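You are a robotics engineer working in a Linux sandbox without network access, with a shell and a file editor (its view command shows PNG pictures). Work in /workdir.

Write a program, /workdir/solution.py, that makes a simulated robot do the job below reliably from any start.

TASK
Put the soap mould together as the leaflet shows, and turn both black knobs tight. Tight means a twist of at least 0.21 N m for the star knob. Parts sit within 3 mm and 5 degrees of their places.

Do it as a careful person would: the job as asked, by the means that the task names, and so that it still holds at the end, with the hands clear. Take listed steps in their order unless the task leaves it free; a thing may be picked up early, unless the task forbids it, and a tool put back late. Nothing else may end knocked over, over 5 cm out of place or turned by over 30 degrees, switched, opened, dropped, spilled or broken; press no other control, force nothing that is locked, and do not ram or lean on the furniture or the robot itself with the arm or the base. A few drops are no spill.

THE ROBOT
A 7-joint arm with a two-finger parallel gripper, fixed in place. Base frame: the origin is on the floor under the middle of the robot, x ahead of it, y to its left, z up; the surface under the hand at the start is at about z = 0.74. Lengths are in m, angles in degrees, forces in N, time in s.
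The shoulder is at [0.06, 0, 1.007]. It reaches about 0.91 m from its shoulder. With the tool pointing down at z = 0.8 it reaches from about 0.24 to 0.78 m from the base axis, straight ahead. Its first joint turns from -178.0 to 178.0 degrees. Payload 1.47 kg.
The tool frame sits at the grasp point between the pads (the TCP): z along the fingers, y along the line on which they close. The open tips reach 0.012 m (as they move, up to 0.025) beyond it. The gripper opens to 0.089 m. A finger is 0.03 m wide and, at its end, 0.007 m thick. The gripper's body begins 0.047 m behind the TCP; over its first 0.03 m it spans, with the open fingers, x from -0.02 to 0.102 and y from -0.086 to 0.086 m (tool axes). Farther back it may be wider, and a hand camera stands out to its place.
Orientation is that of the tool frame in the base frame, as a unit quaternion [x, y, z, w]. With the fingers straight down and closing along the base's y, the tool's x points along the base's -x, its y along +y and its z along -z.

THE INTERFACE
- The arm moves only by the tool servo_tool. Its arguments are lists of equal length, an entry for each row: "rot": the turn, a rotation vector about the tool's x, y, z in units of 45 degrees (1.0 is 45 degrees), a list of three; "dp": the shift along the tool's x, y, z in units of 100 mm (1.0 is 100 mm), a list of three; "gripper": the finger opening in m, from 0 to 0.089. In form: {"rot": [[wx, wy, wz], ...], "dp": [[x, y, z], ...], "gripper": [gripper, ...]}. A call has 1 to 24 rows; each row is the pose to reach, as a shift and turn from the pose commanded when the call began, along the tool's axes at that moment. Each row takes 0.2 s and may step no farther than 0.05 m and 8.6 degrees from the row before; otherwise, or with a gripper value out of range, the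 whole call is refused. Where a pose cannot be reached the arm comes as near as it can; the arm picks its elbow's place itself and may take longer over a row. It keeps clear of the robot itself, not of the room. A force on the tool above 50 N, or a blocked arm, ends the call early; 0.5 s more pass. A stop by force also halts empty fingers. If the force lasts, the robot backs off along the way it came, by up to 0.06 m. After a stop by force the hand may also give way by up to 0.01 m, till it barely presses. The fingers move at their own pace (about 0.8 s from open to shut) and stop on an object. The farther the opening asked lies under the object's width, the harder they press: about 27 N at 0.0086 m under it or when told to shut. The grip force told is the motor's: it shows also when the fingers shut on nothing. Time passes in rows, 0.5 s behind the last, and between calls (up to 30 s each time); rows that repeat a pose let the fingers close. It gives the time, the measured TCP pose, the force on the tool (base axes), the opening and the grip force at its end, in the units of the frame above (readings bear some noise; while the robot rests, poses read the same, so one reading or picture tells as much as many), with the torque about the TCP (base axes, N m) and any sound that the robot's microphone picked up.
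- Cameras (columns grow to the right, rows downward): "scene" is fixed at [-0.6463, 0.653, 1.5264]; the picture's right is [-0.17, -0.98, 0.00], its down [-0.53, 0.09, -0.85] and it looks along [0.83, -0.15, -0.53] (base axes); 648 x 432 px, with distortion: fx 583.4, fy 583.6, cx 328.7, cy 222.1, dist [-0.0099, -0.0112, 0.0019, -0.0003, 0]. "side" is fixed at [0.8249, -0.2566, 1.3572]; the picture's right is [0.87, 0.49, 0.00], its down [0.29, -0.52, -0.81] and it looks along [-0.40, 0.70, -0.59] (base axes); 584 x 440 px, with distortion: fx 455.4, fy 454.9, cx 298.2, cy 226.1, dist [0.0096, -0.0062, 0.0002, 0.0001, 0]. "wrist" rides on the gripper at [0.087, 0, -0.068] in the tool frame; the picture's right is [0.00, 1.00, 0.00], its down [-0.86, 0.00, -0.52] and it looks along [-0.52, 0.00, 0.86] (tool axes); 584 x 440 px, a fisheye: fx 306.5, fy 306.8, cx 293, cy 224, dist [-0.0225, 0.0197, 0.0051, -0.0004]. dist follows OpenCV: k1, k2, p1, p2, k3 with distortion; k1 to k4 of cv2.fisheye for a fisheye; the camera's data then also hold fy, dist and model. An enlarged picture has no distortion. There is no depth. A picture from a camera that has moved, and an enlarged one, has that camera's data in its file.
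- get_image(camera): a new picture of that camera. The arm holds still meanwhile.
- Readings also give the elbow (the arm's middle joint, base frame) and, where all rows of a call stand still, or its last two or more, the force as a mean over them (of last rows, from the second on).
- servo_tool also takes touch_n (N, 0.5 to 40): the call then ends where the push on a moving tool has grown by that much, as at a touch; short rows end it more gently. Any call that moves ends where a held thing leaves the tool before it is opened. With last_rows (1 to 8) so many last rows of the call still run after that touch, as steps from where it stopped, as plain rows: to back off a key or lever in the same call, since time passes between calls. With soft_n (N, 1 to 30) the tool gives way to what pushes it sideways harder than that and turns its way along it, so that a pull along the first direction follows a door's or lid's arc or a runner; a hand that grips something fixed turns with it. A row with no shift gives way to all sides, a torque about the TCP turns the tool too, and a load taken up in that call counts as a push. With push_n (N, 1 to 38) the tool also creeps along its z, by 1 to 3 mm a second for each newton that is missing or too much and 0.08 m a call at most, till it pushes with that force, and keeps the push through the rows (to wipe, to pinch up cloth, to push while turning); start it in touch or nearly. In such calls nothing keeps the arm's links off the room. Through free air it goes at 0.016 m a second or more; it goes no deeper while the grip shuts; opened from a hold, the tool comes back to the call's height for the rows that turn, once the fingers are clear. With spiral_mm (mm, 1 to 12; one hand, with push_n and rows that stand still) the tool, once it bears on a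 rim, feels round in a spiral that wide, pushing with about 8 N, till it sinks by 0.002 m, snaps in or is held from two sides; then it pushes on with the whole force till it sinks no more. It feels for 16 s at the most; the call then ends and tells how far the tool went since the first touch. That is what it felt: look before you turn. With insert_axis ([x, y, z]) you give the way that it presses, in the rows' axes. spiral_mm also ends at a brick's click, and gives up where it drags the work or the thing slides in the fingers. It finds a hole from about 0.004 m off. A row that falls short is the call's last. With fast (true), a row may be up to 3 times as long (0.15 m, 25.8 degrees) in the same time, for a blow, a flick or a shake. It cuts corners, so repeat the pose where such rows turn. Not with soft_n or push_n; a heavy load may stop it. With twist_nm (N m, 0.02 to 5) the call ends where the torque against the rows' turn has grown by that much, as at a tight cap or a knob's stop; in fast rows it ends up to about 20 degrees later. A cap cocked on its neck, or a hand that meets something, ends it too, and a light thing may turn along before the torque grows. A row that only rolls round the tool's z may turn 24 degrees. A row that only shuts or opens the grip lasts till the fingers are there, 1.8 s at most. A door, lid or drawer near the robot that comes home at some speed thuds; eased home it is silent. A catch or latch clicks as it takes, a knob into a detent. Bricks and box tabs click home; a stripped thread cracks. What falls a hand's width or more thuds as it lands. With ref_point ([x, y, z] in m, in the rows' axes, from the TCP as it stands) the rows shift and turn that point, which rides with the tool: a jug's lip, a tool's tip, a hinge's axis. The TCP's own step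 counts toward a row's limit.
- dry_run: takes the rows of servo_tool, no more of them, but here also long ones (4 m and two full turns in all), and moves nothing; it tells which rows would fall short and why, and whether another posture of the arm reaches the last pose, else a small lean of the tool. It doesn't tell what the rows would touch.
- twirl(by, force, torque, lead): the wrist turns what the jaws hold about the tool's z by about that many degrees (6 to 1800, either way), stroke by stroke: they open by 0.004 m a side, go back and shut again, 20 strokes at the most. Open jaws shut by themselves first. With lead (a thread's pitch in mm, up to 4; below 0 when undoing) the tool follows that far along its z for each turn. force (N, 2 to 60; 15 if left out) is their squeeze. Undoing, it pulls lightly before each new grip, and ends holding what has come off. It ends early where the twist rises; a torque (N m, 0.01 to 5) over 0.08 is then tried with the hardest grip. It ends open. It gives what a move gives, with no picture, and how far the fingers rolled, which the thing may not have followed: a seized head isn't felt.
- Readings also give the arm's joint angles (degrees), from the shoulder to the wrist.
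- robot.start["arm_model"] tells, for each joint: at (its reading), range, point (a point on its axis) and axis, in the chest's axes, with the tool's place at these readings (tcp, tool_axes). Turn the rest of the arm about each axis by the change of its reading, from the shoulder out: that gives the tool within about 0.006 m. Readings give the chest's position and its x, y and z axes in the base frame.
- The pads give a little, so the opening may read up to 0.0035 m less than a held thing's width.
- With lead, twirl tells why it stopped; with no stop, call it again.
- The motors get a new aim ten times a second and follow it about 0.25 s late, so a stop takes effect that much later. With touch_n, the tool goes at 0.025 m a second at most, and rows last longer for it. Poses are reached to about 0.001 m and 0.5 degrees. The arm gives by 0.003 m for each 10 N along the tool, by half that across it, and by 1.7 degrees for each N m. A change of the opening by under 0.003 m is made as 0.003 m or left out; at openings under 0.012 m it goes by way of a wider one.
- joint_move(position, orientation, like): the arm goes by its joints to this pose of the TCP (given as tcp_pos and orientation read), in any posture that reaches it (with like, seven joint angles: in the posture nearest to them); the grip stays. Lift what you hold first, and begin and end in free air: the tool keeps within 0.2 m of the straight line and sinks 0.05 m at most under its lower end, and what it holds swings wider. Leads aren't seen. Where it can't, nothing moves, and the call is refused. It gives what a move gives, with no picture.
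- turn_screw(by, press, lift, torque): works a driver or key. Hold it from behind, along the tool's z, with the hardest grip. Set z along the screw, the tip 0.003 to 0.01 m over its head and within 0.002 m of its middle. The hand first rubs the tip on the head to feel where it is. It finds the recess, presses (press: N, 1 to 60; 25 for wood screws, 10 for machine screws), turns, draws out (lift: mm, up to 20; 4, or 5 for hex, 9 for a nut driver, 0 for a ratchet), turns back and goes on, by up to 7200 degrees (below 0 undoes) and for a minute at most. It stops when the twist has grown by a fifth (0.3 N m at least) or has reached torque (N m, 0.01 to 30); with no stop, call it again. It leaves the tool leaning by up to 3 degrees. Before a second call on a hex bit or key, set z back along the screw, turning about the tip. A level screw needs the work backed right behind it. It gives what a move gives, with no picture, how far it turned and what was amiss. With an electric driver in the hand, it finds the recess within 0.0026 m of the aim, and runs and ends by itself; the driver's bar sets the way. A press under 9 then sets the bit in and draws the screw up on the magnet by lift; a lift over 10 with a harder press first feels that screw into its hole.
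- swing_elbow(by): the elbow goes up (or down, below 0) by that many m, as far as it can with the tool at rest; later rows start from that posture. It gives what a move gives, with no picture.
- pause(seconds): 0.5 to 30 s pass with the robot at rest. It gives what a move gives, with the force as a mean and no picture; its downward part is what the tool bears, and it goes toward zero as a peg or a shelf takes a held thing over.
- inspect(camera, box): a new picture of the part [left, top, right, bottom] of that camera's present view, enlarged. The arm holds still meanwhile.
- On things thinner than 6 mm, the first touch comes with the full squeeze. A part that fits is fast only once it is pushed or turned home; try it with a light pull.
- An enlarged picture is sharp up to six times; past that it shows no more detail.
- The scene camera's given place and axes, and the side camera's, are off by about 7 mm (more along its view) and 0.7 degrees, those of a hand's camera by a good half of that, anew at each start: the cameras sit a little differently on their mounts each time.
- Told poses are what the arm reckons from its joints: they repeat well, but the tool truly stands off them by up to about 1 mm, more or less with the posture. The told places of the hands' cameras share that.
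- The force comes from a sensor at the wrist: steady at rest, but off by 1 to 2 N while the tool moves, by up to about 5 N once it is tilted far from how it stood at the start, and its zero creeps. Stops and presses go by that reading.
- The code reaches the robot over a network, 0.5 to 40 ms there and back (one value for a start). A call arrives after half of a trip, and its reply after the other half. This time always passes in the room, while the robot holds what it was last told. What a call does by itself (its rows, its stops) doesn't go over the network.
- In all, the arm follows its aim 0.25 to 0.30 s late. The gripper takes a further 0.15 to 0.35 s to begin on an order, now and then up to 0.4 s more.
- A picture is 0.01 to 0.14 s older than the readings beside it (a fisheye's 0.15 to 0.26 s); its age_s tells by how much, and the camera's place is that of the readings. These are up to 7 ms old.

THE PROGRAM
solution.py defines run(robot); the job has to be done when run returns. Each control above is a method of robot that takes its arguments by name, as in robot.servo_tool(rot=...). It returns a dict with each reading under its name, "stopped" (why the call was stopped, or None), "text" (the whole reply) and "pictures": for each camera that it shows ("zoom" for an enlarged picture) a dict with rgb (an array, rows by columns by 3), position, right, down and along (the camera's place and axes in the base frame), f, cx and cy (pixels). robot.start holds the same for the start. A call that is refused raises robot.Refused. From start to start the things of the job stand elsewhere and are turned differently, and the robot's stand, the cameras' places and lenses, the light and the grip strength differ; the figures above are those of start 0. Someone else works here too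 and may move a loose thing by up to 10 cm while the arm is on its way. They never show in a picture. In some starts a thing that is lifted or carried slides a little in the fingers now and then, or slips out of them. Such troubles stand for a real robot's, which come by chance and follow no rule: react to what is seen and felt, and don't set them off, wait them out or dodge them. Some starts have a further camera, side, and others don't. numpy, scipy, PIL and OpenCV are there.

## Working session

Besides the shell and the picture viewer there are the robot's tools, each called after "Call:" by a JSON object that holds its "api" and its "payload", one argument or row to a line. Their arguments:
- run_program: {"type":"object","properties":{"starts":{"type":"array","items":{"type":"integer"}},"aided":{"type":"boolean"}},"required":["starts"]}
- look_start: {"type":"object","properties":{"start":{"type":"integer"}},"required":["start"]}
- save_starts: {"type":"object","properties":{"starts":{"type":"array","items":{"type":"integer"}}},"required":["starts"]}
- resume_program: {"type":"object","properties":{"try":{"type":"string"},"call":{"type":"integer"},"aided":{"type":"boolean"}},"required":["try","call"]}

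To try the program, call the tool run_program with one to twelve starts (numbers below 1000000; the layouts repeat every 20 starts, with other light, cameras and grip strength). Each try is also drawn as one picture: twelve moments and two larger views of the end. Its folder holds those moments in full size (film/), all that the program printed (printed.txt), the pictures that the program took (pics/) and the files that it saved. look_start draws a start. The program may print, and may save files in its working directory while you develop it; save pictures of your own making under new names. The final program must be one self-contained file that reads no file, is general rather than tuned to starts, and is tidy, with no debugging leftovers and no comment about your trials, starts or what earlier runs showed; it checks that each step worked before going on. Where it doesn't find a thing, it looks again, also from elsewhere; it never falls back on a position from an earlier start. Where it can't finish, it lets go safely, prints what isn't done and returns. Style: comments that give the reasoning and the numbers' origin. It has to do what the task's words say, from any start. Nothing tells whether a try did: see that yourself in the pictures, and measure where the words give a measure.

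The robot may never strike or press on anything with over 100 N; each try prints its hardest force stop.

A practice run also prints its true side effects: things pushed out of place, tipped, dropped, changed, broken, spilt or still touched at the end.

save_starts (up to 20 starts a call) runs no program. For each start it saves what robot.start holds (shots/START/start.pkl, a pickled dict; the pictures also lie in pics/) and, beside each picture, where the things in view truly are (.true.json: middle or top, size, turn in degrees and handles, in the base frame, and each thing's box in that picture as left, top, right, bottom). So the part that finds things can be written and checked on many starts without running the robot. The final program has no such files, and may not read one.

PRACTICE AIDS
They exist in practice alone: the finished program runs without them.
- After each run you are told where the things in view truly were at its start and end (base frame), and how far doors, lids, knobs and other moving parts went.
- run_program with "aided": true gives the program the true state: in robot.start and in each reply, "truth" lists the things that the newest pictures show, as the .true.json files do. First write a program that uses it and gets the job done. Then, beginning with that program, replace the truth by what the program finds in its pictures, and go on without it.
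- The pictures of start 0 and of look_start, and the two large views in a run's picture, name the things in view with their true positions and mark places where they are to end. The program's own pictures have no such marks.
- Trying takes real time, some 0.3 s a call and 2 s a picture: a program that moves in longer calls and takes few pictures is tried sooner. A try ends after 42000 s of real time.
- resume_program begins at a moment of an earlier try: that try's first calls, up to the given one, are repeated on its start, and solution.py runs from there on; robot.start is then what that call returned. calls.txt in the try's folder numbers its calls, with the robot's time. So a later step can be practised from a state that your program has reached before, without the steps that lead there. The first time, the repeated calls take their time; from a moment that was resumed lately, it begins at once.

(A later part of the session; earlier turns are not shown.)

```bash
cd /workdir && cat src/e_arm.py src/f_mould.py src/g_search.py
```

```text
# ---------------------------------------------------------------- the arm

SHOULDER_AT = np.array([0.06, 0.0, 1.007])
WIDE_OPEN = 0.089
CARRY_Z = TABLE + 0.185  # TCP height at which a held board clears the studs by 2 cm
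FLIP = turn("x", 180)    # from a level frame to the tool pointing down


class GiveUp(Exception):
    """The job cannot be finished."""


class Retry(Exception):
    """An attempt went wrong in a way that another may mend."""


def hand_at(position, yaw, pitch=0.0, roll=0.0):
    """Fingers down, camera on the `yaw` side; a positive pitch raises the camera."""
    return pose(position) @ turn("ZYX", (yaw, -pitch, roll)) @ FLIP


def hand_angles(tool):
    return Rotation.from_matrix((tool @ FLIP)[:3, :3]).as_euler("ZYX", degrees=True) * (1, -1, 1)


def azimuth(point):
    return np.degrees(np.arctan2(point[1] - SHOULDER_AT[1], point[0] - SHOULDER_AT[0]))


def outward(point):
    return unit((point - SHOULDER_AT) * (1, 1, 0))


def wrist(tool):
    return apply(tool, (0, 0, -0.247))


def wrist_turn(tool):
    """How far the last joint is turned from its middle, where the camera faces outward."""
    return wrap(heading(tool) - azimuth(wrist(tool)))


def stretch(tool):
    """Shoulder to sixth joint, which lies 0.076 m beside the tool's axis: 0.649 m at most by the arm's model."""
    arm = wrist(tool) - SHOULDER_AT
    along = arm @ tool[:3, 2]
    return np.hypot(along, np.linalg.norm(arm - along * tool[:3, 2]) - 0.076)


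def raised(tool, height=CARRY_Z):
    return shift(z=max(0.0, height - tool[2, 3])) @ tool


def reachable(tool):
    """Whether the pose and the way down to it leave 2 cm of stretch and 35 degrees of wrist spare."""
    return max(stretch(tool), stretch(raised(tool))) < 0.63 and abs(wrist_turn(tool)) < 140


def within_reach(tool):
    """The pose, kept 0.24 m off the shoulder and drawn in toward it as far as it must be."""
    away = outward(tool[:3, 3])
    tool = pose(max(0.0, 0.24 - (tool[:3, 3] - SHOULDER_AT) @ away) * away) @ tool
    for _ in range(200):
        if stretch(tool) < 0.635:
            break
        tool = pose(-3 * MM * away) @ tool
    return tool


def blend(a, b, share):
    return a @ from_vector(share * to_vector(inverse(a) @ b))


def line(a, b, step):
    """Rows from one pose to another; a row may turn by 8.6 degrees."""
    distance, angle = gap(a, b)
    count = int(max(distance / step, angle / 8)) + 1
    return [blend(a, b, (k + 1) / count) for k in range(count)]


class Arm:
    """Moves to poses in the base frame, and takes pictures with the hand's camera."""

    def __init__(self, robot):
        self.robot = robot
        self.read(robot.start)
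        self.aim = self.tool
        self.asked = WIDE_OPEN
        self.held_width = None
        self.mount = np.eye(4)
        self.camera_in_tool = inverse(self.tool) @ Picture(robot.start["pictures"]["wrist"]).told

    def read(self, reply):
        self.reply = reply
        self.tool = pose(reply["tcp_pos"], Rotation.from_quat(reply["orientation"]).as_matrix())
        self.opening = reply["gripper_width"]
        self.torque = np.array(reply["ft_torque"])

    def follow(self, path, loaded=False, **options):
        """Go through the poses, a row each. False if something stopped the arm or it fell short.

        Rows count from the commanded pose, which isn't told, so it is tracked in `aim`. Poses are
        only reached to 1 mm, so a reading corrects it in part, and not at all under load.
        """
        for first in range(0, len(path), 24):
            part = path[first:first + 24]
            rows = np.array([to_vector(inverse(self.aim) @ goal) for goal in part])
            self.read(self.robot.servo_tool(rot=(rows[:, 3:] / (np.pi / 4)).tolist(), dp=(10 * rows[:, :3]).tolist(),
                                            gripper=[float(self.asked)] * len(part), **options))
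            short = self.reply["stopped"] or not near(part[-1], self.tool, (15 if loaded else 5) * MM, 2.5)
            self.aim = blend(part[-1], self.tool, 1 if short else 0 if loaded else 0.35)
            if self.held_width and self.opening < min(self.held_width - 2 * MM, 0.8 * self.held_width):
                self.held_width = None
                raise Retry("it slipped out of the fingers")
            if short:
                return False
        return True

    def move(self, goal, step=0.02, rest=0, **options):
        """Go straight to a pose by `step` a row, then stand still for `rest` rows (a picture needs two)."""
        return self.follow(line(self.aim, goal, step) + [goal] * rest, **options)

    def travel(self, goal):
        """Go up, over everything on the table and down to a pose in free air."""
        if self.follow(self.route(goal)):
            return
        if not self.reply["stopped"]:
            self.raise_elbow()
            if self.follow(self.route(goal)):
                return
        raise Retry("the arm was held up on its way")

    def route(self, goal):
        # A nearly level hand deals with a board on its end, which is 0.1 m taller than the studs.
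        height = CARRY_Z + 0.1 * (min(tilt(self.aim), tilt(goal)) < 125)
        start, end = raised(self.aim, height), raised(goal, height)
        first, last = hand_angles(start), hand_angles(end)
        # The last joint cannot pass 175 degrees, so it turns by way of its middle.
        joint = -self.reply["joint angles"][6]
        swing = (wrist_turn(end) - joint - wrap(wrist_turn(start) - joint)
                 + wrap(azimuth(wrist(end)) - azimuth(wrist(start))))
        last[0] = first[0] + swing + wrap(last[0] - first[0] - swing)
        count = int(max(gap(start, end)[0] / 0.035, np.abs(last - first).sum() / 7.5)) + 1
        path = [self.aim]
        for t in np.linspace(0, 1, count + 1):
            corner = hand_at(start[:3, 3] + t * (end - start)[:3, 3], *(first + t * (last - first)))
            path += line(path[-1], within_reach(corner), 0.036)
        return path[1:] + line(path[-1], goal, 0.036) + [goal] * 2

    def raise_elbow(self):
        """With its elbow out to one side, the arm meets the robot's body on the way to the table."""
        self.read(self.robot.swing_elbow(by=0.3))
        self.aim = self.tool

    def wiggle(self, press):
        """Aim `press` (m) lower, 2.5 N for each mm, and circle by up to 2 mm so that a caught edge slips in."""
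        low = shift(z=self.tool[2, 3] - self.aim[2, 3] - press) @ self.aim
        path = [shift(radius * np.cos(k), radius * np.sin(k)) @ low @ turn("z", 0.5 * np.sin(1.7 * k))
                for k, radius in enumerate(np.linspace(MM, 2 * MM, 14))]
        self.follow(path + [low], loaded=True)

    def set_opening(self, opening):
        self.asked = float(np.clip(opening, 0, WIDE_OPEN))
        self.follow([self.aim] * 3, loaded=True)

    def release(self, by=5 * MM):
        """Stop pressing, then open by so little that the fingers miss what stands beside them."""
        self.held_width = None
        self.move(self.tool, loaded=True)
        self.set_opening(self.opening + by)

    def picture(self, data):
        picture = Picture(data, self.mount)
        # The camera's axes are told ten times finer than the tool's quaternion.
        self.camera_in_tool = blend(self.camera_in_tool, inverse(self.tool) @ picture.told, 0.15)
        picture.tool = picture.told @ inverse(self.camera_in_tool)
        picture.hidden_by = [(hand_shape(self.opening), picture.tool)]
        return picture

    def look(self):
        return self.picture(self.robot.get_image(camera="wrist")["pictures"]["wrist"])

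    def view(self, target, distance, side=0.0, pitch=22.0):
        """Go and look at a point, with the wrist turned by `side`.

        The fingers hide parts of the picture's lower half, so the point is put 12 degrees over its middle.
        """
        if not self.held_width:
            self.asked = WIDE_OPEN
        tool = hand_at((0, 0, 0), azimuth(target) + side, pitch)
        spot = apply(tool @ self.camera_in_tool, (0, -0.2 * distance, distance))
        # Where the arm falls short, the picture is as good from there.
        if not self.follow(self.route(within_reach(raised(pose(target - spot) @ tool)))):
            self.raise_elbow()
        return self.look()

    def measure(self, picture, kind, guess, slack, others):
        """Fit a part near a guess in the present view; a knob is small and dark, so it is enlarged."""
        if kind is KNOB:
            pixels = picture.project(apply(guess, 1.3 * kind.shape.corners()))
            low = np.clip(pixels.min(axis=0) - 12, 0, picture.size - 40).astype(int)
            high = np.clip(pixels.max(axis=0) + 12, low + 40, picture.size).astype(int)
            reply = self.robot.inspect(camera="wrist", box=low.tolist() + high.tolist())
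            picture = self.picture(reply["pictures"]["zoom"])
        return refit(picture, kind.shape, guess, slack, others)


# ---------------------------------------------------------------- the mould

# Shares of its edges that a thing must show. Clutter alone gives up to about 0.55.
LIKELY, SURE = 0.6, 0.7


class Mould:
    """The plate's pose, and the parts that are known to sit in it."""

    def __init__(self, arm):
        self.arm = arm
        self.place = None
        self.parts = {}

    def shape(self, without=None):
        shape = plate_shape()
        for step, seat in self.parts.items():
            if step is not without:
                shape.add_shape(step.kind.shape, seat)
        return shape

    def scenery(self, without=None):
        return [(self.shape(without), self.place)]

    def spots(self):
        """Where the mould may be: where it was, where the fixed cameras see it, all round the robot."""
        if self.place is not None:
            yield self.place[:3, 3]
        found = []
        for name in set(self.arm.robot.start["pictures"]) - {"wrist"}:
            picture = Picture(self.arm.robot.get_image(camera=name)["pictures"][name])
            found += self.find_in(picture, (0.3, 0.0), 0.7, 3 * MM)
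        yield from (f.place[:3, 3] for f in sorted(found, key=lambda f: -f.share))
        for angle in (30, 0, 60, -30, 90, -60, -90):
            yield apply(shift(*SHOULDER_AT[:2]) @ turn("z", angle), (0.5, 0, TABLE))

    def find_in(self, picture, spot, radius, cell=2 * MM):
        kind = Kind("mould", PLATE.size / MM, lambda size: self.shape(), any_colour) if self.parts else PLATE
        found = find(picture, kind, shift(z=TABLE + PLATE_TOP), spot, radius, (10, 10, 10, 1.5, 1.5, 3), (), cell, 5)
        return [f for f in found if f.share > LIKELY]

    def set_level(self, place):
        """Take a fit as the plate's pose, flat on the table and with the same end forward as before."""
        yaw = heading(place)
        if self.place is not None:
            yaw = heading(self.place) + wrap(yaw - heading(self.place), 180)
        self.place = shift(*place[:2, 3], TABLE + PLATE_TOP) @ turn("z", yaw)

    def seek(self):
        for spot in self.spots():
            for side in (0, 60):
                found = self.find_in(self.arm.view(spot, 0.36, side), spot, 0.22)
                if found:
                    self.set_level(found[0].place)
                    return
        raise GiveUp("the plate is not in sight")

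    def calibrate_camera(self):
        """Find how the hand's camera really sits (some 4 mm and 0.4 degrees off what is told).

        With the right mount, the plate comes out level and in one place from every side.
        """
        views = []
        for side, pitch in ((100, 0), (50, 25), (0, 0), (-50, 25), (-100, 0)):
            picture = self.arm.view(self.place[:3, 3], 0.27, side, pitch)
            for found in self.find_in(picture, self.place[:3, 3], 0.12)[:1]:
                place = found.place @ turn("z", 180 * round(heading(inverse(self.place) @ found.place) / 180))
                views.append((picture.told, inverse(picture.camera) @ place))

        def plate_of(x):
            return self.place @ from_vector(np.r_[x[6:9], 0, 0, x[9]])

        def errors(x):
            # In units of what is to be expected: the arm errs by 0.5 mm and 0.15 degrees.
            apart = [to_vector(inverse(plate_of(x)) @ told @ from_vector(x[:6]) @ seen) for told, seen in views]
            return np.r_[np.ravel(apart / np.repeat([0.5 * MM, np.radians(0.15)], 3)),
                         x[:3] / (6 * MM), x[3:6] / np.radians(0.7), x[8] / MM]

        if len(views) < 4:
            return False
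        solution = least_squares(errors, np.zeros(10), x_scale=1e-3, loss="soft_l1")
        if np.abs(solution.fun).max() > 6:
            return False
        self.arm.mount, self.place = from_vector(solution.x[:6]), plate_of(solution.x)
        return True

    def track(self, picture, others=()):
        """Measure the mould afresh. False if it isn't where it was."""
        found = refit(picture, self.shape(), self.place, (3, 3, 0.5, 0.05, 0.05, 1), others)
        if found.share > LIKELY:
            self.place = found.place
        return found.share > LIKELY

    def shows_seated(self, picture, step):
        """Whether the part is seen within 2.5 mm and 3 degrees of its seat (the task allows 3 and 5)."""
        kind, seat = step.kind, self.place @ step.seat
        slack = (0.7, 0.7, 1.9, 0.5, 0.5, 10) if kind is KNOB else (1.9, 1.9, 1.9, 1, 1, 1)
        others = self.scenery(without=step)
        found = self.arm.measure(picture, kind, seat, slack, others)
        if (found.share < LIKELY or found.count < 40 or colour_share(picture, kind, found.place, others) < 0.3
                or not near(found.place, seat, 2.5 * MM, 180 if kind is KNOB else 3)):
            return False
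        x, y, _ = (inverse(self.place) @ found.place)[:3, 3]
        self.parts[step] = pose((x, y, step.seat[2, 3]), step.seat[:3, :3])
        return True

    def check(self, steps):
        """Look at these parts, from up to four sides; those that no view shows seated count as missing."""
        for side in (None, 0, 70, -70):
            picture = self.arm.look() if side is None else self.arm.view(self.place[:3, 3], 0.27, side, 5)
            unsure = [(step.kind.shape, self.place @ step.seat) for step in steps if step not in self.parts]
            if self.track(picture, unsure):
                steps = [step for step in steps if not self.shows_seated(picture, step)]
            elif side is not None:
                self.seek()
            if not steps:
                return
        for step in steps:
            self.parts.pop(step, None)


# ---------------------------------------------------------------- the loose parts

FALLEN = (6, 6, 6, 12, 6, 6)  # slack of a part that may lie anyhow


def ready_slack(kind):
    """Boards and knobs wait level on their trays; the bar may lie aslant on a rim."""
    return (5, 5, 7, 8, 3, 3) if kind is BAR else (5, 5, 3, 1, 0.5, 10 if kind is KNOB else 3)


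def rests(kind, fallen):
    """The ways a part may rest, each with its slack."""
    if not fallen:
        return [(shift(z=TABLE + (8 * MM if kind is BAR else TRAY_FLOOR) + kind.height / 2), ready_slack(kind))]
    # On a tray or the table, on the plate, part way up the boards, and on top of them.
    heights = TABLE + np.array([3 * MM, PLATE_TOP, PLATE_TOP + SLOT_DEPTH, PLATE_TOP + SHOULDER])
    if kind is KNOB:
        heights[2] = TABLE + PLATE_TOP + BAR_TOP + THREAD / 2
    poses = [shift(z=height + kind.height / 2) for height in heights]
    if kind in BOARDS:
        poses += [shift(z=height + kind.width / 2) @ turn("x", 90) for height in heights]
    return [(rest, FALLEN) for rest in poses]


class Finder:
    """Looks for loose parts with the hand's camera."""

    def __init__(self, arm, mould):
        self.arm, self.mould = arm, mould
        self.stores = {}  # where the first part of each kind waited

    def spots(self, kind):
        """Where to look: where such a part was before, to both sides of the plate, then farther round it."""
        if kind in self.stores:
            yield self.stores[kind]
        middle = self.mould.place[:3, 3]
        out = outward(middle)
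        side = np.cross(UP, out) * (1 if kind in (SIDE, BAR) else -1)
        for across, ahead in ((0.29, -0.02), (0.3, 0.1), (0.3, -0.17), (0.08, -0.05), (0.45, -0.1)):
            yield from (middle + way * across * side + ahead * out for way in (1, -1))

    def hints(self, picture, kind, spot, fallen):
        """The best few fits of a part that is not yet in the mould, each with its slack."""
        seated = [self.mould.place @ seat for step, seat in self.mould.parts.items() if step.kind is kind]
        hints = [(found, slack) for rest, slack in rests(kind, fallen)
                 for found in find(picture, kind, rest, spot, 0.24, slack, self.mould.scenery())]
        kept = []
        for found, slack in sorted(hints, key=lambda hint: -hint[0].share):
            if found.share > (0.4 if fallen else 0.55) and not any(overlap(kind, at, found.place) for at in seated):
                seated.append(found.place)
                kept.append((found, slack))
        return kept[:4]

    def search_at(self, kind, spot, fallen):
        """A doubtful find gets a second look: enlarged for a knob, else nearer and from one side."""
        picture = self.arm.view(spot, 0.38)
        for found, slack in self.hints(picture, kind, spot, fallen):
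            if kind is not KNOB and (fallen or found.share < SURE + 0.03):
                aside = 0.07 * unit(np.cross(UP, found.place[:3, 0]))
                picture = self.arm.view(found.place[:3, 3] + aside, 0.27)
            found = self.arm.measure(picture, kind, found.place, slack, self.mould.scenery())
            if found.share > SURE - 0.02:
                return found.place, slack
        return None

    def search(self, kind, lost_at=None):
        """A loose part's pose and slack. One that was lost comes first: it may lie in the next one's way."""
        spots = list(self.spots(kind))
        tries = [(spot, fallen) for fallen in (False, True) for spot in spots]
        if lost_at is not None:
            aside = 0.1 * np.cross(UP, outward(lost_at))
            tries = [(lost_at + way * aside, True) for way in (0, 1, -1)] + tries
        for spot, fallen in tries:
            found = self.search_at(kind, spot, fallen)
            if found:
                self.stores.setdefault(kind, found[0][:3, 3])
                return found
        raise GiveUp(f"no {kind.name} is in sight")

    def bare_spot(self):
        """A spot on or by a tray with no edge within 4 cm, well off the mould and at a handy reach."""
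        cell, best = 2 * MM, []
        for store in self.stores.values():
            picture = self.arm.view(store, 0.38)
            y, x = np.mgrid[-90:91, -90:91] * cell
            points = np.stack([store[0] + x, store[1] + y, np.full_like(x, TABLE + TRAY_FLOOR)], -1)
            light = sample(picture.smooth, picture.project(points))[..., 1] / picture.grey[1]
            plain = (cv2.morphologyEx(light, cv2.MORPH_GRADIENT, np.ones((3, 3))) < 0.1 * light) & (light > 0.2)
            plain &= picture.shows(points.reshape(-1, 3)).reshape(x.shape)
            room = cell * cv2.distanceTransform(plain.astype(np.uint8), cv2.DIST_L2, 5)
            reach = np.linalg.norm((points - SHOULDER_AT)[..., :2], axis=-1)
            off_mould = np.linalg.norm(points - self.mould.place[:3, 3], axis=-1)
            cost = np.abs(reach - 0.58) - 3 * np.minimum(room, 0.06) - np.minimum(off_mould, 0.32)
            good = (room > 0.04) & (np.hypot(x, y) < 0.13) & (off_mould > 0.24)
            best += zip(cost[good], map(tuple, points[good]))
        if not best:
            raise GiveUp("there is no room to stand a fallen board up")
        return np.array(min(best)[1])
```

```bash
cd /workdir && cat src/h_job.py
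```

```text
# ---------------------------------------------------------------- the job

KNOB_TORQUE = 0.32  # N m: half as much again as the 0.21 asked for, well over the sensor's noise
KNOB_LEAD = 1.25    # mm a turn, as for the studs' M8
ATTEMPTS = 7        # for each part


def upright_grips(kind):
    """Tool poses in a part's frame that hold it by its sides from above, each with a cost.

    The hand pitches forward for a far part, and backward for a board that stands on its end.
    """
    for pitch in (-25, 0, 5, 10, 15, 20, 25, 30, 35, 40):
        # A deep grip leaves a board room to slide. Offsets toward the camera bring its end into view.
        offsets, depth = (8,), 30 if pitch >= 0 else 18
        if kind is END:
            # One finger goes down between post and side board; a pitched hand must stay over the stud.
            offsets, depth = (21 if pitch >= 0 else 14,), 15 if pitch else 28
        elif kind not in BOARDS:
            # The lower corners of the 30 mm wide fingertips stay 3 mm over the part's underside.
            offsets = (30, 60) if kind is BAR else (0,)
            depth = kind.height / MM - 3 - 15 * abs(np.sin(np.radians(pitch)))
        for spin in range(0, 360, kind.symmetry):
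            for offset in offsets:
                tips = hand_at((offset * MM, 0, kind.height / 2 - depth * MM), 0, pitch)
                yield turn("z", spin) @ tips @ shift(z=-tip_reach(kind.width)), 10 * abs(pitch) + 3 * offset


def flat_grips(kind):
    """Grips across a board that lies on either face, toward one end and clear of the slots."""
    for face in (90, -90):
        for spin in (0, 180):
            for offset, cost in ((54, 0), (8, 100)) if kind is SIDE else ((24, 0),):
                tips = hand_at((offset * MM, 0, MM - kind.width / 2), 0)
                yield turn("x", face) @ turn("z", spin) @ tips @ shift(z=-tip_reach(kind.height)), cost


def grip_width(kind, grip):
    return kind.size[np.argmax(np.abs(grip[:3, 1]))]


class Job:
    def __init__(self, robot):
        self.robot, self.arm = robot, Arm(robot)
        self.mould = Mould(self.arm)
        self.finder = Finder(self.arm, self.mould)
        self.tight = set()
        self.failed_grips = []
        self.taken_at = None

    # ------------------------------------------------------------ taking a part

    def way_round(self, step, grip):
        """The step's seat, turned whichever way suits the arm with this grip."""
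        seats = [step.seat @ turn("z", spin) for spin in range(0, 360, step.kind.symmetry)]
        goals = [self.mould.place @ seat @ grip for seat in seats]
        return seats[np.argmin([1000 * (not reachable(goal)) + abs(wrist_turn(goal)) for goal in goals])]

    def choose_grip(self, kind, place, grips, step=None):
        """The cheapest grip that reaches the part (and the step's seat) and keeps the hand off the mould."""
        mould = apply(self.mould.place, self.mould.shape().rows[:, 0])
        options = []
        for grip, cost in grips:
            tool = place @ grip
            poses = [tool] + ([self.mould.place @ self.way_round(step, grip) @ grip] if step else [])
            lean = 180 - tilt(tool)
            if lean < 70 and all(map(reachable, poses)) and (tool @ self.arm.camera_in_tool)[2, 3] > TABLE + 0.05:
                cost += 10 * lean + sum(abs(wrist_turn(each)) for each in poses)
                cost += 2000 * hand_shape(grip_width(kind, grip) + 0.012, camera=True).contains_any(tool, mould)
                cost += 500 * sum(near(tool, failed, 0.012, 20) for failed in self.failed_grips)
                options.append((cost, len(options), grip))
        if not options:
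            raise GiveUp(f"the {kind.name} is out of reach")
        return min(options)[2]

    def take(self, kind, place, slack, grip):
        """Grip a part and lift it a little; returns the grip as it came out."""
        arm, width = self.arm, grip_width(kind, grip)
        arm.asked = width + 0.024
        arm.travel(place @ grip @ shift(z=-0.06))
        # The part may be moved while the arm is on its way, so it is looked at twice from close by.
        for _ in range(2):
            found = arm.measure(arm.look(), kind, place, slack, self.mould.scenery())
            if found.share < LIKELY:
                raise Retry("it is no longer where it was")
            place = found.place
            arm.asked = width + 0.012
            arm.move(place @ grip @ shift(z=-0.04), 0.012, rest=2)
        if not arm.move(place @ grip, 4 * MM, touch_n=5) and gap(arm.tool, place @ grip)[0] > 2 * MM:
            self.failed_grips.append(place @ grip)
            if width > 0.02:
                self.drag_clear(kind, place, slack)
            raise Retry("the hand met something beside it")
        arm.set_opening(0)
        if abs(arm.opening - width) > 1.2 * MM + 0.07 * width:
            self.failed_grips.append(place @ grip)
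            raise Retry("the fingers did not shut on it")
        arm.held_width, self.taken_at = arm.opening, arm.aim
        # No part weighs much over 1 N.
        if not arm.move(shift(z=0.025) @ arm.aim, 5 * MM, rest=2, touch_n=7):
            raise Retry("it is caught on something")
        return self.held(kind, grip, arm.look())

    def held(self, kind, grip, picture):
        """The tool's pose in the frame of the held part, which may have slid down or turned between the pads.

        A white board over the white plate may show too few edges to tell; then the last measure stands.
        """
        axes = np.abs(grip[:3, :3])
        slack = np.r_[axes @ (0.7 if kind is KNOB else 2.5, 0.7, 4), axes @ (0.3, 3, 0.5)]
        found = self.arm.measure(picture, kind, picture.tool @ inverse(grip), slack, self.mould.scenery())
        seen = inverse(found.place) @ picture.tool
        return seen if found.share > (0.75 if near(seen, grip, 2 * MM, 1.5) else 0.5) else grip

    def drag(self, top, way, distance):
        """Put the shut fingertips on a point of a part's top with about 5 N, and slide it along."""
        arm = self.arm
        # The hand's narrow back faces what the part is drawn away from, if the wrist turns that far.
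        yaw = np.degrees(np.arctan2(way[1], way[0]))
        tools = [hand_at(top, yaw + spin, pitch) @ shift(z=-tip_reach(0)) for pitch in (0, 20) for spin in (0, 180)]
        for tool in list(filter(reachable, tools))[:1]:
            arm.asked = 0.0
            arm.travel(shift(z=0.04) @ tool)
            arm.move(shift(z=-4 * MM) @ tool, 3 * MM, loaded=True, touch_n=3)
            arm.move(shift(z=-2 * MM) @ arm.tool, loaded=True)
            arm.move(pose(distance * way) @ arm.aim, 3 * MM, loaded=True, touch_n=8)
            arm.move(shift(z=0.03) @ arm.tool)

    def drag_clear(self, kind, place, slack):
        """A finger stands on something beside a low part: slide the part 15 mm away from that."""
        arm = self.arm
        blocked, before = arm.aim, arm.torque
        arm.move(blocked @ shift(z=2.5 * MM), rest=2, loaded=True)
        # Held up at the finger on its +y side, the tool is twisted about its -x.
        away = np.copysign(1, (arm.torque - before) @ blocked[:3, 0]) * unit(blocked[:3, 1] * (1, 1, 0))
        arm.move(blocked @ shift(z=-0.04), rest=2)
        found = arm.measure(arm.look(), kind, place, slack, self.mould.scenery())
        if found.share > LIKELY and near(found.place, place, 5 * MM, 180):
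            self.drag(place[:3, 3] + kind.size.min() / 2 * UP, away, 0.015)

    def stand_up(self, kind, place, slack):
        """Stand a fallen board on its end, where the fingers can get at its faces; returns its pose."""
        arm = self.arm
        spot = self.finder.bare_spot()
        grip = self.take(kind, place, slack, self.choose_grip(kind, place, flat_grips(kind)))
        # The end by the camera goes up. The board's top edge and the hand then each face the robot aslant.
        on_end = shift(z=kind.length / 2) @ turn("y", -np.copysign(90, grip[0, 0]))
        stands = [pose(spot) @ turn("z", azimuth(spot) + spin) @ on_end for spin in (45, 135, 225, 315)]
        stand = min(stands, key=lambda stand: (stand[:3, 2] - (stand @ grip)[:3, 2]) @ outward(spot))
        arm.travel(shift(z=0.03) @ stand @ grip)
        grip = self.held(kind, grip, arm.look())
        arm.move(shift(z=0.02) @ stand @ grip)
        arm.move(shift(z=-TRAY_FLOOR - 4 * MM) @ stand @ grip, 1.5 * MM, loaded=True, touch_n=3)
        stand = arm.tool @ inverse(grip)
        arm.release(0.016)
        arm.move(arm.aim @ shift(z=-0.06), 0.01)
        return stand

    # ------------------------------------------------------------ putting it in

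    def hover(self, step, seat, grip):
        """Line the held part up just over the mould, by pictures that show both; returns its grip."""
        arm, mould = self.arm, self.mould
        for _ in range(6):
            picture = arm.look()
            grip = self.held(step.kind, grip, picture)
            if not mould.track(picture, [(step.kind.shape, picture.tool @ inverse(grip))]):
                mould.seek()
                arm.travel(raised(mould.place @ seat @ grip))
                continue
            goal = shift(z=step.entry + 6 * MM) @ mould.place @ seat @ grip
            if near(picture.tool, goal, 3 * MM, 1.5):
                arm.move(shift(z=-3 * MM) @ goal, rest=1)
                return grip
            arm.move(goal, 0.012, rest=2)
        raise Retry("it could not be lined up")

    def lower(self, goal):
        """Lower the held part to the goal, wiggling it where it catches. True if it got within 2 mm."""
        arm = self.arm
        stride = np.clip((arm.aim[2, 3] - goal[2, 3]) / 6, 1.5 * MM, 2.7 * MM)
        for press, force in ((0, 5), (2.5 * MM, 8), (5 * MM, 12)):
            if press:
                arm.wiggle(press)
            arm.move(shift(z=-3 * MM) @ goal, stride, loaded=True, touch_n=force)
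            if arm.tool[2, 3] - goal[2, 3] < 2 * MM:
                return True
        return False

    def insert(self, step, grip):
        arm, mould = self.arm, self.mould
        seat = self.way_round(step, grip)
        arm.travel(raised(mould.place @ seat @ grip))
        for _ in range(3):
            grip = self.hover(step, seat, grip)
            goal = mould.place @ seat @ grip
            if self.lower(shift(z=THREAD if step.kind is KNOB else 0) @ goal):
                arm.release(0.01 if step.kind is KNOB else 5 * MM)
                return
            arm.move(shift(z=step.entry + 0.012) @ goal, 6 * MM, rest=2)
        raise Retry("it would not go in")

    def tighten(self, step):
        """Take the knob afresh, upright and centred on its stud, and screw it down till the torque is felt."""
        arm = self.arm
        tips = apply(self.mould.place @ step.seat, (0, 0, THREAD - 5 * MM))
        if np.linalg.norm(arm.tool[:3, 3] - tips) > 0.04:
            arm.asked = KNOB.width + 0.01
            arm.travel(hand_at(tips + 0.05 * UP, azimuth(tips)))
        arm.move(hand_at(tips, heading(arm.tool)) @ shift(z=-tip_reach(KNOB.width)), 3 * MM, touch_n=5)
        # Six turns bring it home, and a call makes about three.
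        for _ in range(5):
            arm.read(self.robot.twirl(by=1800, force=20, torque=KNOB_TORQUE, lead=KNOB_LEAD))
            arm.aim, arm.asked = arm.tool, arm.opening
            if arm.reply["stopped"]:
                break
        if "torque asked for" not in (arm.reply["stopped"] or ""):
            raise Retry("it did not come tight")
        self.tight.add(step)

    def attempt(self, step, lost_at):
        arm, kind = self.arm, step.kind
        place, slack = self.finder.search(kind, lost_at)
        if kind in BOARDS and abs(place[2, 1]) > 0.7:
            place = self.stand_up(kind, place, slack)
        x, y, z = (inverse(self.mould.place @ step.seat) @ place)[:3, 3]
        if not (kind is KNOB and np.hypot(x, y) < 3 * MM and z < THREAD + 3 * MM):
            self.insert(step, self.take(kind, place, slack, self.choose_grip(kind, place, upright_grips(kind), step)))
        if kind is KNOB:
            self.tighten(step)
        arm.move(shift(z=0.045) @ arm.aim, 8 * MM)
        arm.asked = 0.06
        arm.move(shift(z=0.04) @ arm.aim, rest=2)
        self.mould.check([step])
        if not self.is_done(step):
            raise Retry("it does not sit in its place")

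    def withdraw(self):
        """Set what is still held back where it came from, open a little and draw the fingers off."""
        arm = self.arm
        if arm.held_width:
            with suppress(Retry):
                if not near(arm.aim, self.taken_at, 0.03, 5):
                    arm.travel(shift(z=0.045) @ self.taken_at)
                self.lower(self.taken_at)
        if arm.asked == 0:
            arm.release()
        arm.move(within_reach(arm.aim @ shift(z=-0.04)), 8 * MM, rest=2)

    def is_done(self, step):
        return step in self.mould.parts and (step.kind is not KNOB or step in self.tight)

    def left_to_do(self):
        return [step for step in STEPS if not self.is_done(step)]

    def assemble(self):
        arm, mould = self.arm, self.mould
        arm.raise_elbow()
        for _ in range(3):
            mould.seek()
            if mould.calibrate_camera():
                break
        else:
            raise GiveUp("the views of the plate do not agree")
        failures, lost_at = Counter(), None
        while self.left_to_do():
            step = self.left_to_do()[0]
            if failures[step] == ATTEMPTS:
                raise GiveUp(f"the {step.kind.name} failed {ATTEMPTS} times")
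            try:
                self.attempt(step, lost_at)
                lost_at = None
            except (Retry, self.robot.Refused) as trouble:
                print(f"Trouble with the {step.kind.name}: {trouble}.")
                failures[step] += 1
                lost_at = np.r_[arm.tool[:2, 3], TABLE + PLATE_TOP]
                self.withdraw()
                # Near the mould, a part may have dropped into its seat, or knocked another out of it.
                if np.linalg.norm(lost_at - mould.place[:3, 3]) < 0.22:
                    mould.check([other for other in STEPS if other in mould.parts or other is step])
                if self.is_done(step):
                    lost_at = None


def run(robot):
    job = Job(robot)
    try:
        job.assemble()
        print("The mould is together and both knobs are tight.")
    except (GiveUp, Retry, robot.Refused) as reason:
        with suppress(robot.Refused):
            job.withdraw()
            job.arm.move(raised(job.arm.aim))
        print(f"Stopped, as {reason}. Not done: " + ", ".join(step.kind.name for step in job.left_to_do()) + ".")
```

Call:
{"api": "run_program", "payload": {
  "starts": [11,0,6,1,14,5],
  "aided": true
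}}

```text
start 11: the program ran to its end; ended at 709 s after 241 calls; force stops 0; side effects: none; picture: runs/013_start11/film.png
truly, at the start (base frame, m): soap mould plate middle [0.513, -0.015, 0.789], turned 140.0 degrees; mould side board middle [0.474, 0.39, 0.775], turned -14.0 degrees; mould end board middle [0.53, -0.231, 0.772], turned 3.0 degrees; mould divider middle [0.533, -0.287, 0.772], turned 3.0 degrees; mould side board middle [0.456, 0.322, 0.775], turned -14.0 degrees; mould end board middle [0.536, -0.343, 0.772], turned 3.0 degrees; mould divider middle [0.539, -0.399, 0.772], turned 3.0 degrees; wooden clamp bar middle [0.427, 0.207, 0.759], turned 157.0 degrees; star knob middle [0.402, -0.274, 0.754], turned -87.0 degrees; star knob middle [0.407, -0.373, 0.754], turned -87.0 degrees; second soap mould tray middle [0.484, -0.319, 0.749], turned -87.0 degrees
truly, at the end (base frame, m): soap mould plate middle [0.513, -0.015, 0.789], turned 140.0 degrees; mould side board middle [0.542, 0.019, 0.782], turned -40.0 degrees; mould end board middle [0.577, -0.069, 0.785], turned 50.0 degrees; mould divider middle [0.535, -0.033, 0.785], turned 50.0 degrees; mould side board middle [0.485, -0.05, 0.782], turned -40.0 degrees; mould end board middle [0.45, 0.038, 0.785], turned 50.0 degrees; mould divider middle [0.493, 0.003, 0.785], turned 50.0 degrees; wooden clamp bar middle [0.512, -0.015, 0.82], turned 140.0 degrees; star knob middle [0.599, -0.087, 0.836], turned -28.0 degrees; star knob middle [0.427, 0.056, 0.836], turned -30.0 degrees; first soap mould tray middle [0.455, 0.318, 0.749], turned -104.0 degrees; soap mould leaflet middle [0.824, 0.051, 0.873], turned -74.0 degrees; second soap mould tray middle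 [0.484, -0.319, 0.749], turned -87.0 degrees

start 0: the program ran to its end; ended at 717 s after 253 calls; force stops 0; side effects: none; picture: runs/013_start0/film.png
truly, at the start (base frame, m): soap mould plate middle [0.4, 0.4, 0.789], turned 126.0 degrees; mould side board middle [0.143, 0.705, 0.775], turned 49.0 degrees; mould end board middle [0.644, 0.305, 0.772], turned 53.0 degrees; mould divider middle [0.689, 0.271, 0.772], turned 53.0 degrees; mould side board middle [0.196, 0.659, 0.775], turned 49.0 degrees; mould end board middle [0.734, 0.238, 0.772], turned 53.0 degrees; mould divider middle [0.779, 0.205, 0.772], turned 53.0 degrees; wooden clamp bar middle [0.19, 0.56, 0.759], turned 53.0 degrees; star knob middle [0.594, 0.18, 0.754], turned -37.0 degrees; star knob middle [0.675, 0.12, 0.754], turned -37.0 degrees; second soap mould tray middle [0.682, 0.214, 0.749], turned -37.0 degrees
truly, at the end (base frame, m): soap mould plate middle [0.4, 0.4, 0.789], turned 126.0 degrees; mould side board middle [0.364, 0.374, 0.782], turned 126.0 degrees; mould end board middle [0.351, 0.468, 0.785], turned 36.0 degrees; mould divider middle [0.383, 0.422, 0.785], turned 36.0 degrees; mould side board middle [0.436, 0.427, 0.782], turned 126.0 degrees; mould end board middle [0.449, 0.334, 0.785], turned 36.0 degrees; mould divider middle [0.416, 0.379, 0.785], turned 36.0 degrees; wooden clamp bar middle [0.4, 0.4, 0.82], turned 126.0 degrees; star knob middle [0.334, 0.491, 0.836], turned 18.0 degrees; star knob middle [0.466, 0.31, 0.836], turned 23.0 degrees; first soap mould tray middle [0.199, 0.656, 0.749], turned -41.0 degrees; soap mould leaflet middle [0.675, 0.649, 0.873], turned -47.0 degrees
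truly, parts that move: gift box lid turns from 0 (shut) to 115 (open) degrees: 110 at the start, 110 to 110 on the way, 110 at the end

start 6: the program ran to its end; ended at 705 s after 240 calls; force stops 0; side effects: none; picture: runs/013_start6/film.png
truly, at the start (base frame, m): soap mould plate middle [0.504, 0.382, 0.789], turned 16.0 degrees; mould side board middle [0.239, 0.673, 0.775], turned 32.0 degrees; mould end board middle [0.703, 0.221, 0.772], turned 49.0 degrees; mould divider middle [0.745, 0.184, 0.772], turned 49.0 degrees; mould side board middle [0.276, 0.614, 0.775], turned 32.0 degrees; mould end board middle [0.787, 0.147, 0.772], turned 49.0 degrees; mould divider middle [0.83, 0.111, 0.772], turned 49.0 degrees; wooden clamp bar middle [0.315, 0.55, 0.759], turned 32.0 degrees; star knob middle [0.644, 0.1, 0.754], turned -41.0 degrees; star knob middle [0.719, 0.034, 0.754], turned -41.0 degrees; second soap mould tray middle [0.734, 0.127, 0.749], turned -41.0 degrees
truly, at the end (base frame, m): soap mould plate middle [0.504, 0.382, 0.789], turned 16.0 degrees; mould side board middle [0.517, 0.34, 0.782], turned 16.0 degrees; mould end board middle [0.424, 0.36, 0.785], turned 106.0 degrees; mould divider middle [0.531, 0.39, 0.785], turned 106.0 degrees; mould side board middle [0.492, 0.426, 0.782], turned 16.0 degrees; mould end board middle [0.584, 0.405, 0.785], turned 106.0 degrees; mould divider middle [0.478, 0.376, 0.785], turned -74.0 degrees; wooden clamp bar middle [0.504, 0.383, 0.82], turned 16.0 degrees; star knob middle [0.612, 0.413, 0.836], turned -32.0 degrees; star knob middle [0.396, 0.352, 0.836], turned 24.0 degrees; soap mould leaflet middle [0.77, 0.521, 0.873], turned -47.0 degrees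; second soap mould tray middle [0.734, 0.127, 0.749], turned -41.0 degrees; first soap mould tray middle [0.278, 0.61, 0.749], turned -58.0 degrees

start 1: the program ran to its end; ended at 754 s after 267 calls; force stops 0; side effects: none; picture: runs/013_start1/film.png
truly, at the start (base frame, m): soap mould plate middle [0.457, 0.417, 0.789], turned -123.0 degrees; mould side board middle [0.186, 0.64, 0.775], turned 38.0 degrees; mould end board middle [0.613, 0.214, 0.772], turned 51.0 degrees; mould divider middle [0.656, 0.178, 0.772], turned 51.0 degrees; mould side board middle [0.229, 0.585, 0.775], turned 38.0 degrees; mould end board middle [0.7, 0.143, 0.772], turned 51.0 degrees; mould divider middle [0.743, 0.107, 0.772], turned 51.0 degrees; wooden clamp bar middle [0.126, 0.679, 0.747], turned -143.0 degrees; star knob middle [0.558, 0.091, 0.754], turned -39.0 degrees; star knob middle [0.635, 0.028, 0.754], turned -39.0 degrees; second soap mould tray middle [0.647, 0.121, 0.749], turned -39.0 degrees
truly, at the end (base frame, m): soap mould plate middle [0.456, 0.417, 0.789], turned -123.0 degrees; mould side board middle [0.42, 0.442, 0.782], turned 57.0 degrees; mould end board middle [0.503, 0.487, 0.785], turned -33.0 degrees; mould divider middle [0.472, 0.44, 0.785], turned -34.0 degrees; mould side board middle [0.495, 0.392, 0.782], turned 57.0 degrees; mould end board middle [0.411, 0.348, 0.785], turned -33.0 degrees; mould divider middle [0.442, 0.394, 0.785], turned 147.0 degrees; wooden clamp bar middle [0.457, 0.418, 0.82], turned 57.0 degrees; star knob middle [0.518, 0.511, 0.836], turned 8.0 degrees; star knob middle [0.395, 0.324, 0.836], turned 8.0 degrees; soap mould leaflet middle [0.716, 0.588, 0.873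], turned -45.0 degrees; first soap mould tray middle [0.232, 0.581, 0.749], turned -52.0 degrees
truly, parts that move: gift box lid turns from 0 (shut) to 115 (open) degrees: 110 at the start, 110 to 110 on the way, 110 at the end

start 14: the program ran to its end; ended at 687 s after 243 calls; force stops 0; side effects: none; picture: runs/013_start14/film.png
truly, at the start (base frame, m): soap mould plate middle [0.372, 0.318, 0.789], turned 58.0 degrees; mould side board middle [0.146, 0.62, 0.775], turned 41.0 degrees; mould end board middle [0.641, 0.204, 0.772], turned 42.0 degrees; mould divider middle [0.678, 0.162, 0.772], turned 42.0 degrees; mould side board middle [0.193, 0.568, 0.775], turned 41.0 degrees; mould end board middle [0.716, 0.12, 0.772], turned 42.0 degrees; mould divider middle [0.753, 0.078, 0.772], turned 42.0 degrees; wooden clamp bar middle [0.196, 0.449, 0.759], turned -156.0 degrees; star knob middle [0.567, 0.092, 0.754], turned -48.0 degrees; star knob middle [0.634, 0.017, 0.754], turned -48.0 degrees; first soap mould tray middle [0.196, 0.564, 0.749], turned -49.0 degrees
truly, at the end (base frame, m): soap mould plate middle [0.372, 0.318, 0.789], turned 58.0 degrees; mould side board middle [0.411, 0.295, 0.782], turned 58.0 degrees; mould end board middle [0.329, 0.248, 0.785], turned -32.0 degrees; mould divider middle [0.387, 0.342, 0.785], turned -32.0 degrees; mould side board middle [0.334, 0.342, 0.782], turned 58.0 degrees; mould end board middle [0.417, 0.389, 0.785], turned -32.0 degrees; mould divider middle [0.358, 0.295, 0.785], turned -32.0 degrees; wooden clamp bar middle [0.372, 0.319, 0.82], turned -122.0 degrees; star knob middle [0.431, 0.413, 0.836], turned 9.0 degrees; star knob middle [0.312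, 0.223, 0.836], turned 6.0 degrees; soap mould leaflet middle [0.664, 0.568, 0.873], turned -27.0 degrees; first soap mould tray middle [0.196, 0.564, 0.749], turned -49.0 degrees; second soap mould tray middle [0.66, 0.107, 0.749], turned -48.0 degrees

start 5: the program ran to its end; ended at 728 s after 253 calls; force stops 0; side effects: none; picture: runs/013_start5/film.png
truly, at the start (base frame, m): soap mould plate middle [0.46, 0.387, 0.789], turned -110.0 degrees; mould side board middle [0.156, 0.633, 0.775], turned 42.0 degrees; mould end board middle [0.589, 0.26, 0.772], turned 43.0 degrees; mould divider middle [0.627, 0.22, 0.772], turned 43.0 degrees; mould side board middle [0.203, 0.581, 0.775], turned 42.0 degrees; mould end board middle [0.666, 0.179, 0.772], turned 43.0 degrees; mould divider middle [0.704, 0.138, 0.772], turned 43.0 degrees; wooden clamp bar middle [0.253, 0.526, 0.759], turned 42.0 degrees; star knob middle [0.518, 0.146, 0.754], turned -47.0 degrees; star knob middle [0.587, 0.073, 0.754], turned -47.0 degrees; second soap mould tray middle [0.611, 0.164, 0.749], turned -47.0 degrees
truly, at the end (base frame, m): soap mould plate middle [0.459, 0.387, 0.789], turned -110.0 degrees; mould side board middle [0.502, 0.371, 0.782], turned 70.0 degrees; mould end board middle [0.489, 0.464, 0.785], turned -20.0 degrees; mould divider middle [0.47, 0.413, 0.785], turned -20.0 degrees; mould side board middle [0.418, 0.403, 0.782], turned 70.0 degrees; mould end board middle [0.432, 0.309, 0.785], turned -20.0 degrees; mould divider middle [0.451, 0.361, 0.785], turned -20.0 degrees; wooden clamp bar middle [0.46, 0.387, 0.82], turned 70.0 degrees; star knob middle [0.421, 0.282, 0.836], turned -90.0 degrees; star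 knob middle [0.498, 0.492, 0.836], turned -11.0 degrees; soap mould leaflet middle [0.7, 0.593, 0.873], turned -53.0 degrees; first soap mould tray middle [0.206, 0.578, 0.749], turned -48.0 degrees; second soap mould tray middle [0.611, 0.164, 0.749], turned -47.0 degrees
truly, parts that move: gift box lid turns from 0 (shut) to 115 (open) degrees: 110 at the start, 110 to 110 on the way, 110 at the end
```

```bash
cd /workdir && python3 dev/sum.py 13 25; cat dev/debug_tail.py; cat dev/sum.py; cp -r src bak/src_v3
```

```text
013_start0 DONE puts 1111531113 low: hove:side=0.67@56 chec:moul=0.65@85
   SLIDE 118   fit held<take divider 0.94 n61 d [-1.6 0.1 5.5 -0.1 2.7 -0.2] @ [776.3 204.0 802.6] 
   SLIDE 122   fit held<hover divider 0.93 n59 d [-0.7 -0.2 2.5 0.1 1.1 0.2] @ [414.5 378.4 848.7] 
   128 PRINT PUT False calls 5 [15.0 0.1 -28.4]
013_start1 DONE puts 131111133 low: hove:side=0.63@29
   168 PRINT Trouble with the clamp bar: the hand met something beside it.
013_start5 DONE puts 331111331 low: hove:moul=0.5@80 chec:moul=0.58@93
013_start6 DONE puts 311111111 low: chec:side=0.65@40
   SLIDE 29   fit held<hover side board 0.97 n188 d [-0.2 0.3 -0.8 -0.1 -2.9 0.0] @ [515.6 339.0 89
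013_start11 DONE puts 111111313 low:
013_start14 DONE puts 111111331 low:
   SLIDE 98   fit held<hover end board 0.95 n88 d [1.2 0.0 -2.6 0.0 -2.3 -0.0] @ [417.3 390.8 842.0
   SLIDE 118   fit held<take divider 0.94 n87 d [0.6 0.1 -10.1 -0.0 0.6 0.0] @ [753.6 81.0 786.2] 4
   SLIDE 120   fit held<hover divider 0.91 n85 d [-0.9 0.1 -3.7 -0.0 -0.5 -0.1] @ [356.2 297.0 888.


# ======== dev logging (not part of the final program)
import pickle as _pk, sys as _sys, traceback as _tb
np.set_printoptions(suppress=True, linewidth=200, precision=1)
_log = open('log.txt', 'w', buffering=1); _n = [0]; _fits = []; _known = {}; _truths = {}
def _vec(a): v = to_vector(a); return np.r_[v[:3] * 1000, np.degrees(v[3:])]
def _s(v): return '[' + ' '.join(f'{x:.1f}' for x in v) + ']'
def _isjob(f): return any(isinstance(f.f_locals.get('self'), c) for c in (Job, Mould, Finder))
def _who():
    f = _sys._getframe(2); names = []
    while f:
        if _isjob(f): names.append(f.f_code.co_name)
        f = f.f_back
    return '<'.join(n for n in names[:2] if n not in ('assemble', 'attempt'))
def _truth(r):
    if r.get('truth'): _truths[_n[0]] = r['truth']
    T = r.get('truth') or []
    for t in (T['things'] if isinstance(T, dict) else T):
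        if 'centre' not in t: continue
        c = np.array(t['centre']); K = _known.setdefault(t['name'], [])
        if np.linalg.norm(c - r['tcp_pos']) < 0.06 and r['grasp_force'] > 5: continue
        if not any(np.linalg.norm(c - k) < 0.0025 for k in K):
            K.append(c)
            if _n[0]: print(_n[0], '  TRUE', t['name'], _s(c * 1000), t.get('yaw'), t.get('tilt'), file=_log)
class _Spy:
    def __init__(s, r): s._r = r; s.start = r.start; s.Refused = r.Refused; _truth(r.start); s.last = r.start
    def __getattr__(s, name):
        def call(**kw):
            r = getattr(s._r, name)(**kw); _n[0] += 1
            who = _who()
            if 'tcp_pos' in r: s.last = r
            if name in ('get_image', 'inspect'): _truth({**s.last, **r})
            elif 'tcp_pos' in r:
                extra = [l for l in r['text'].split('\n') if l.split(':')[0] not in ('clock','tcp_pos','orientation','wrist_force','mean force','ft_torque','gripper_width','grasp_force','joint angles','elbow','chest position','chest axes','stops so far') and not l.startswith('joints allow')]
                extra = ' | '.join(extra).replace("the force on the tool changed by as much as was asked; the commanded pose now lies on the row's line, as far along as the tool got", 'TOUCH')
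                print(_n[0], 'M', who, name[:5], len(kw.get('dp', [])), {k: v for k, v in kw.items() if k not in ('rot', 'dp', 'gripper')} or '', f"t{r['clock']:.0f}", _s(np.array(r['tcp_pos']) * 1000), 'F', _s(r.get('mean force', r['wrist_force'])), f"Tz{r['ft_torque'][2]} w{r['gripper_width']*1000:.1f} g{r['grasp_force']:.0f} j{r['joint angles'][2]:.0f}/{r['joint angles'][6]:.0f}", '!! ' + extra if extra else '', file=_log)
            return r
        return call
_refit0, _find0 = refit, find
_names = {id(k.shape): k.name for k in list(globals().values()) if isinstance(k, Kind)}
def _keep(p, shape, place): _fits.append((_n[0], _names.get(id(shape), 'plate'), place, p.camera, p.lens, [(s.boxes, q) for s, q in p.hidden_by]))
def refit(picture, shape, guess, *a, **k):
    f = _refit0(picture, shape, guess, *a, **k)
    if True:
        print(_n[0], '  fit', _who(), _names.get(id(shape), 'mould'), f'{f.share:.2f} n{f.count} d', _s(_vec(inverse(guess) @ f.place)), '@', _s(f.place[:3, 3] * 1000), f'{heading(f.place):.1f}', file=_log); _keep(picture, shape, f.place)
    return f
def find(picture, kind, *a, **k):
    F = _find0(picture, kind, *a, **k)
    print(_n[0], '  find', _who(), kind.name, *[f'{f.share:.2f} n{f.count}{_s(f.place[:3, 3] * 1000)}{heading(f.place):.0f}/{tilt(f.place):.0f}' for f in F[:3]], file=_log)
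    for f in F[:3]: _keep(picture, kind.shape, f.place)
    return F
_print = print
def print(*a, file=None, **k):
    if file is None: _print(_n[0], 'PRINT', *a, file=_log)
    else: _print(*a, file=file)
_lower0 = Job.lower
def _lower(self, goal):
    n = _n[0]; ok = _lower0(self, goal); print('PUT', ok, 'calls', _n[0] - n, _s(_vec(inverse(goal) @ self.arm.tool)[:3])); return ok
Job.lower = _lower
_run0 = run
def run(robot):
    try: _run0(_Spy(robot))
    except Exception: _print('EXC', _tb.format_exc()[-400:], file=_log); _print(_tb.format_exc()[-100:])
    finally: _pk.dump(_fits, open('fits.pkl', 'wb')); _pk.dump(_truths, open('truths.pkl', 'wb'))
# usage: sum.py RUNNO  -> compact per-start summary
import sys,glob,re,numpy as np
for d in sorted(glob.glob(f'/workdir/runs/{int(sys.argv[1]):03d}_*'),key=lambda d:int(re.findall(r'start(\d+)',d)[0])):
    L=open(d+'/log.txt').read().split('\n'); lo={}
    out=[]
    for l in L:
        m=re.match(r'(\d+)   fit (\S*) (.*?) (\d\.\d\d) n(\d+)',l)
        if m:
            k=(m[2].split('<')[-1][:4]+':'+m[3][:4]); 
            if float(m[4])<lo.get(k,(9,))[0]: lo[k]=(float(m[4]),m[1])
        if m and 'held' in m[2]:
            v=[float(x) for x in re.search(r'd \[(.*?)\]',l)[1].split()]
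            if max(abs(v[0]),abs(v[2]),abs(v[4]))>2: out.append('   SLIDE '+l[:90])
        if re.search('Trouble|Stopped|PUT False|FAILED|GiveUp:|Error|Refused|NOTE',l) or ('!!' in l and 'TOUCH' not in l and 'rolled' not in l and ' swing ' not in l): out.append('   '+re.sub(r'\{.*?\}','',l)[:260])
    puts=[l for l in L if 'PRINT PUT' in l]
    print(d.split('/')[-1],'DONE' if 'is together' in L[-2] else 'NOT DONE','puts',''.join(re.search(r'calls (\d)',l)[1] for l in puts),'low:',*[f'{k}={v[0]}@{v[1]}' for k,v in lo.items() if v[0]<0.72])
    if out: print(*out[:int(sys.argv[2]) if len(sys.argv)>2 else 8],sep='\n')
```

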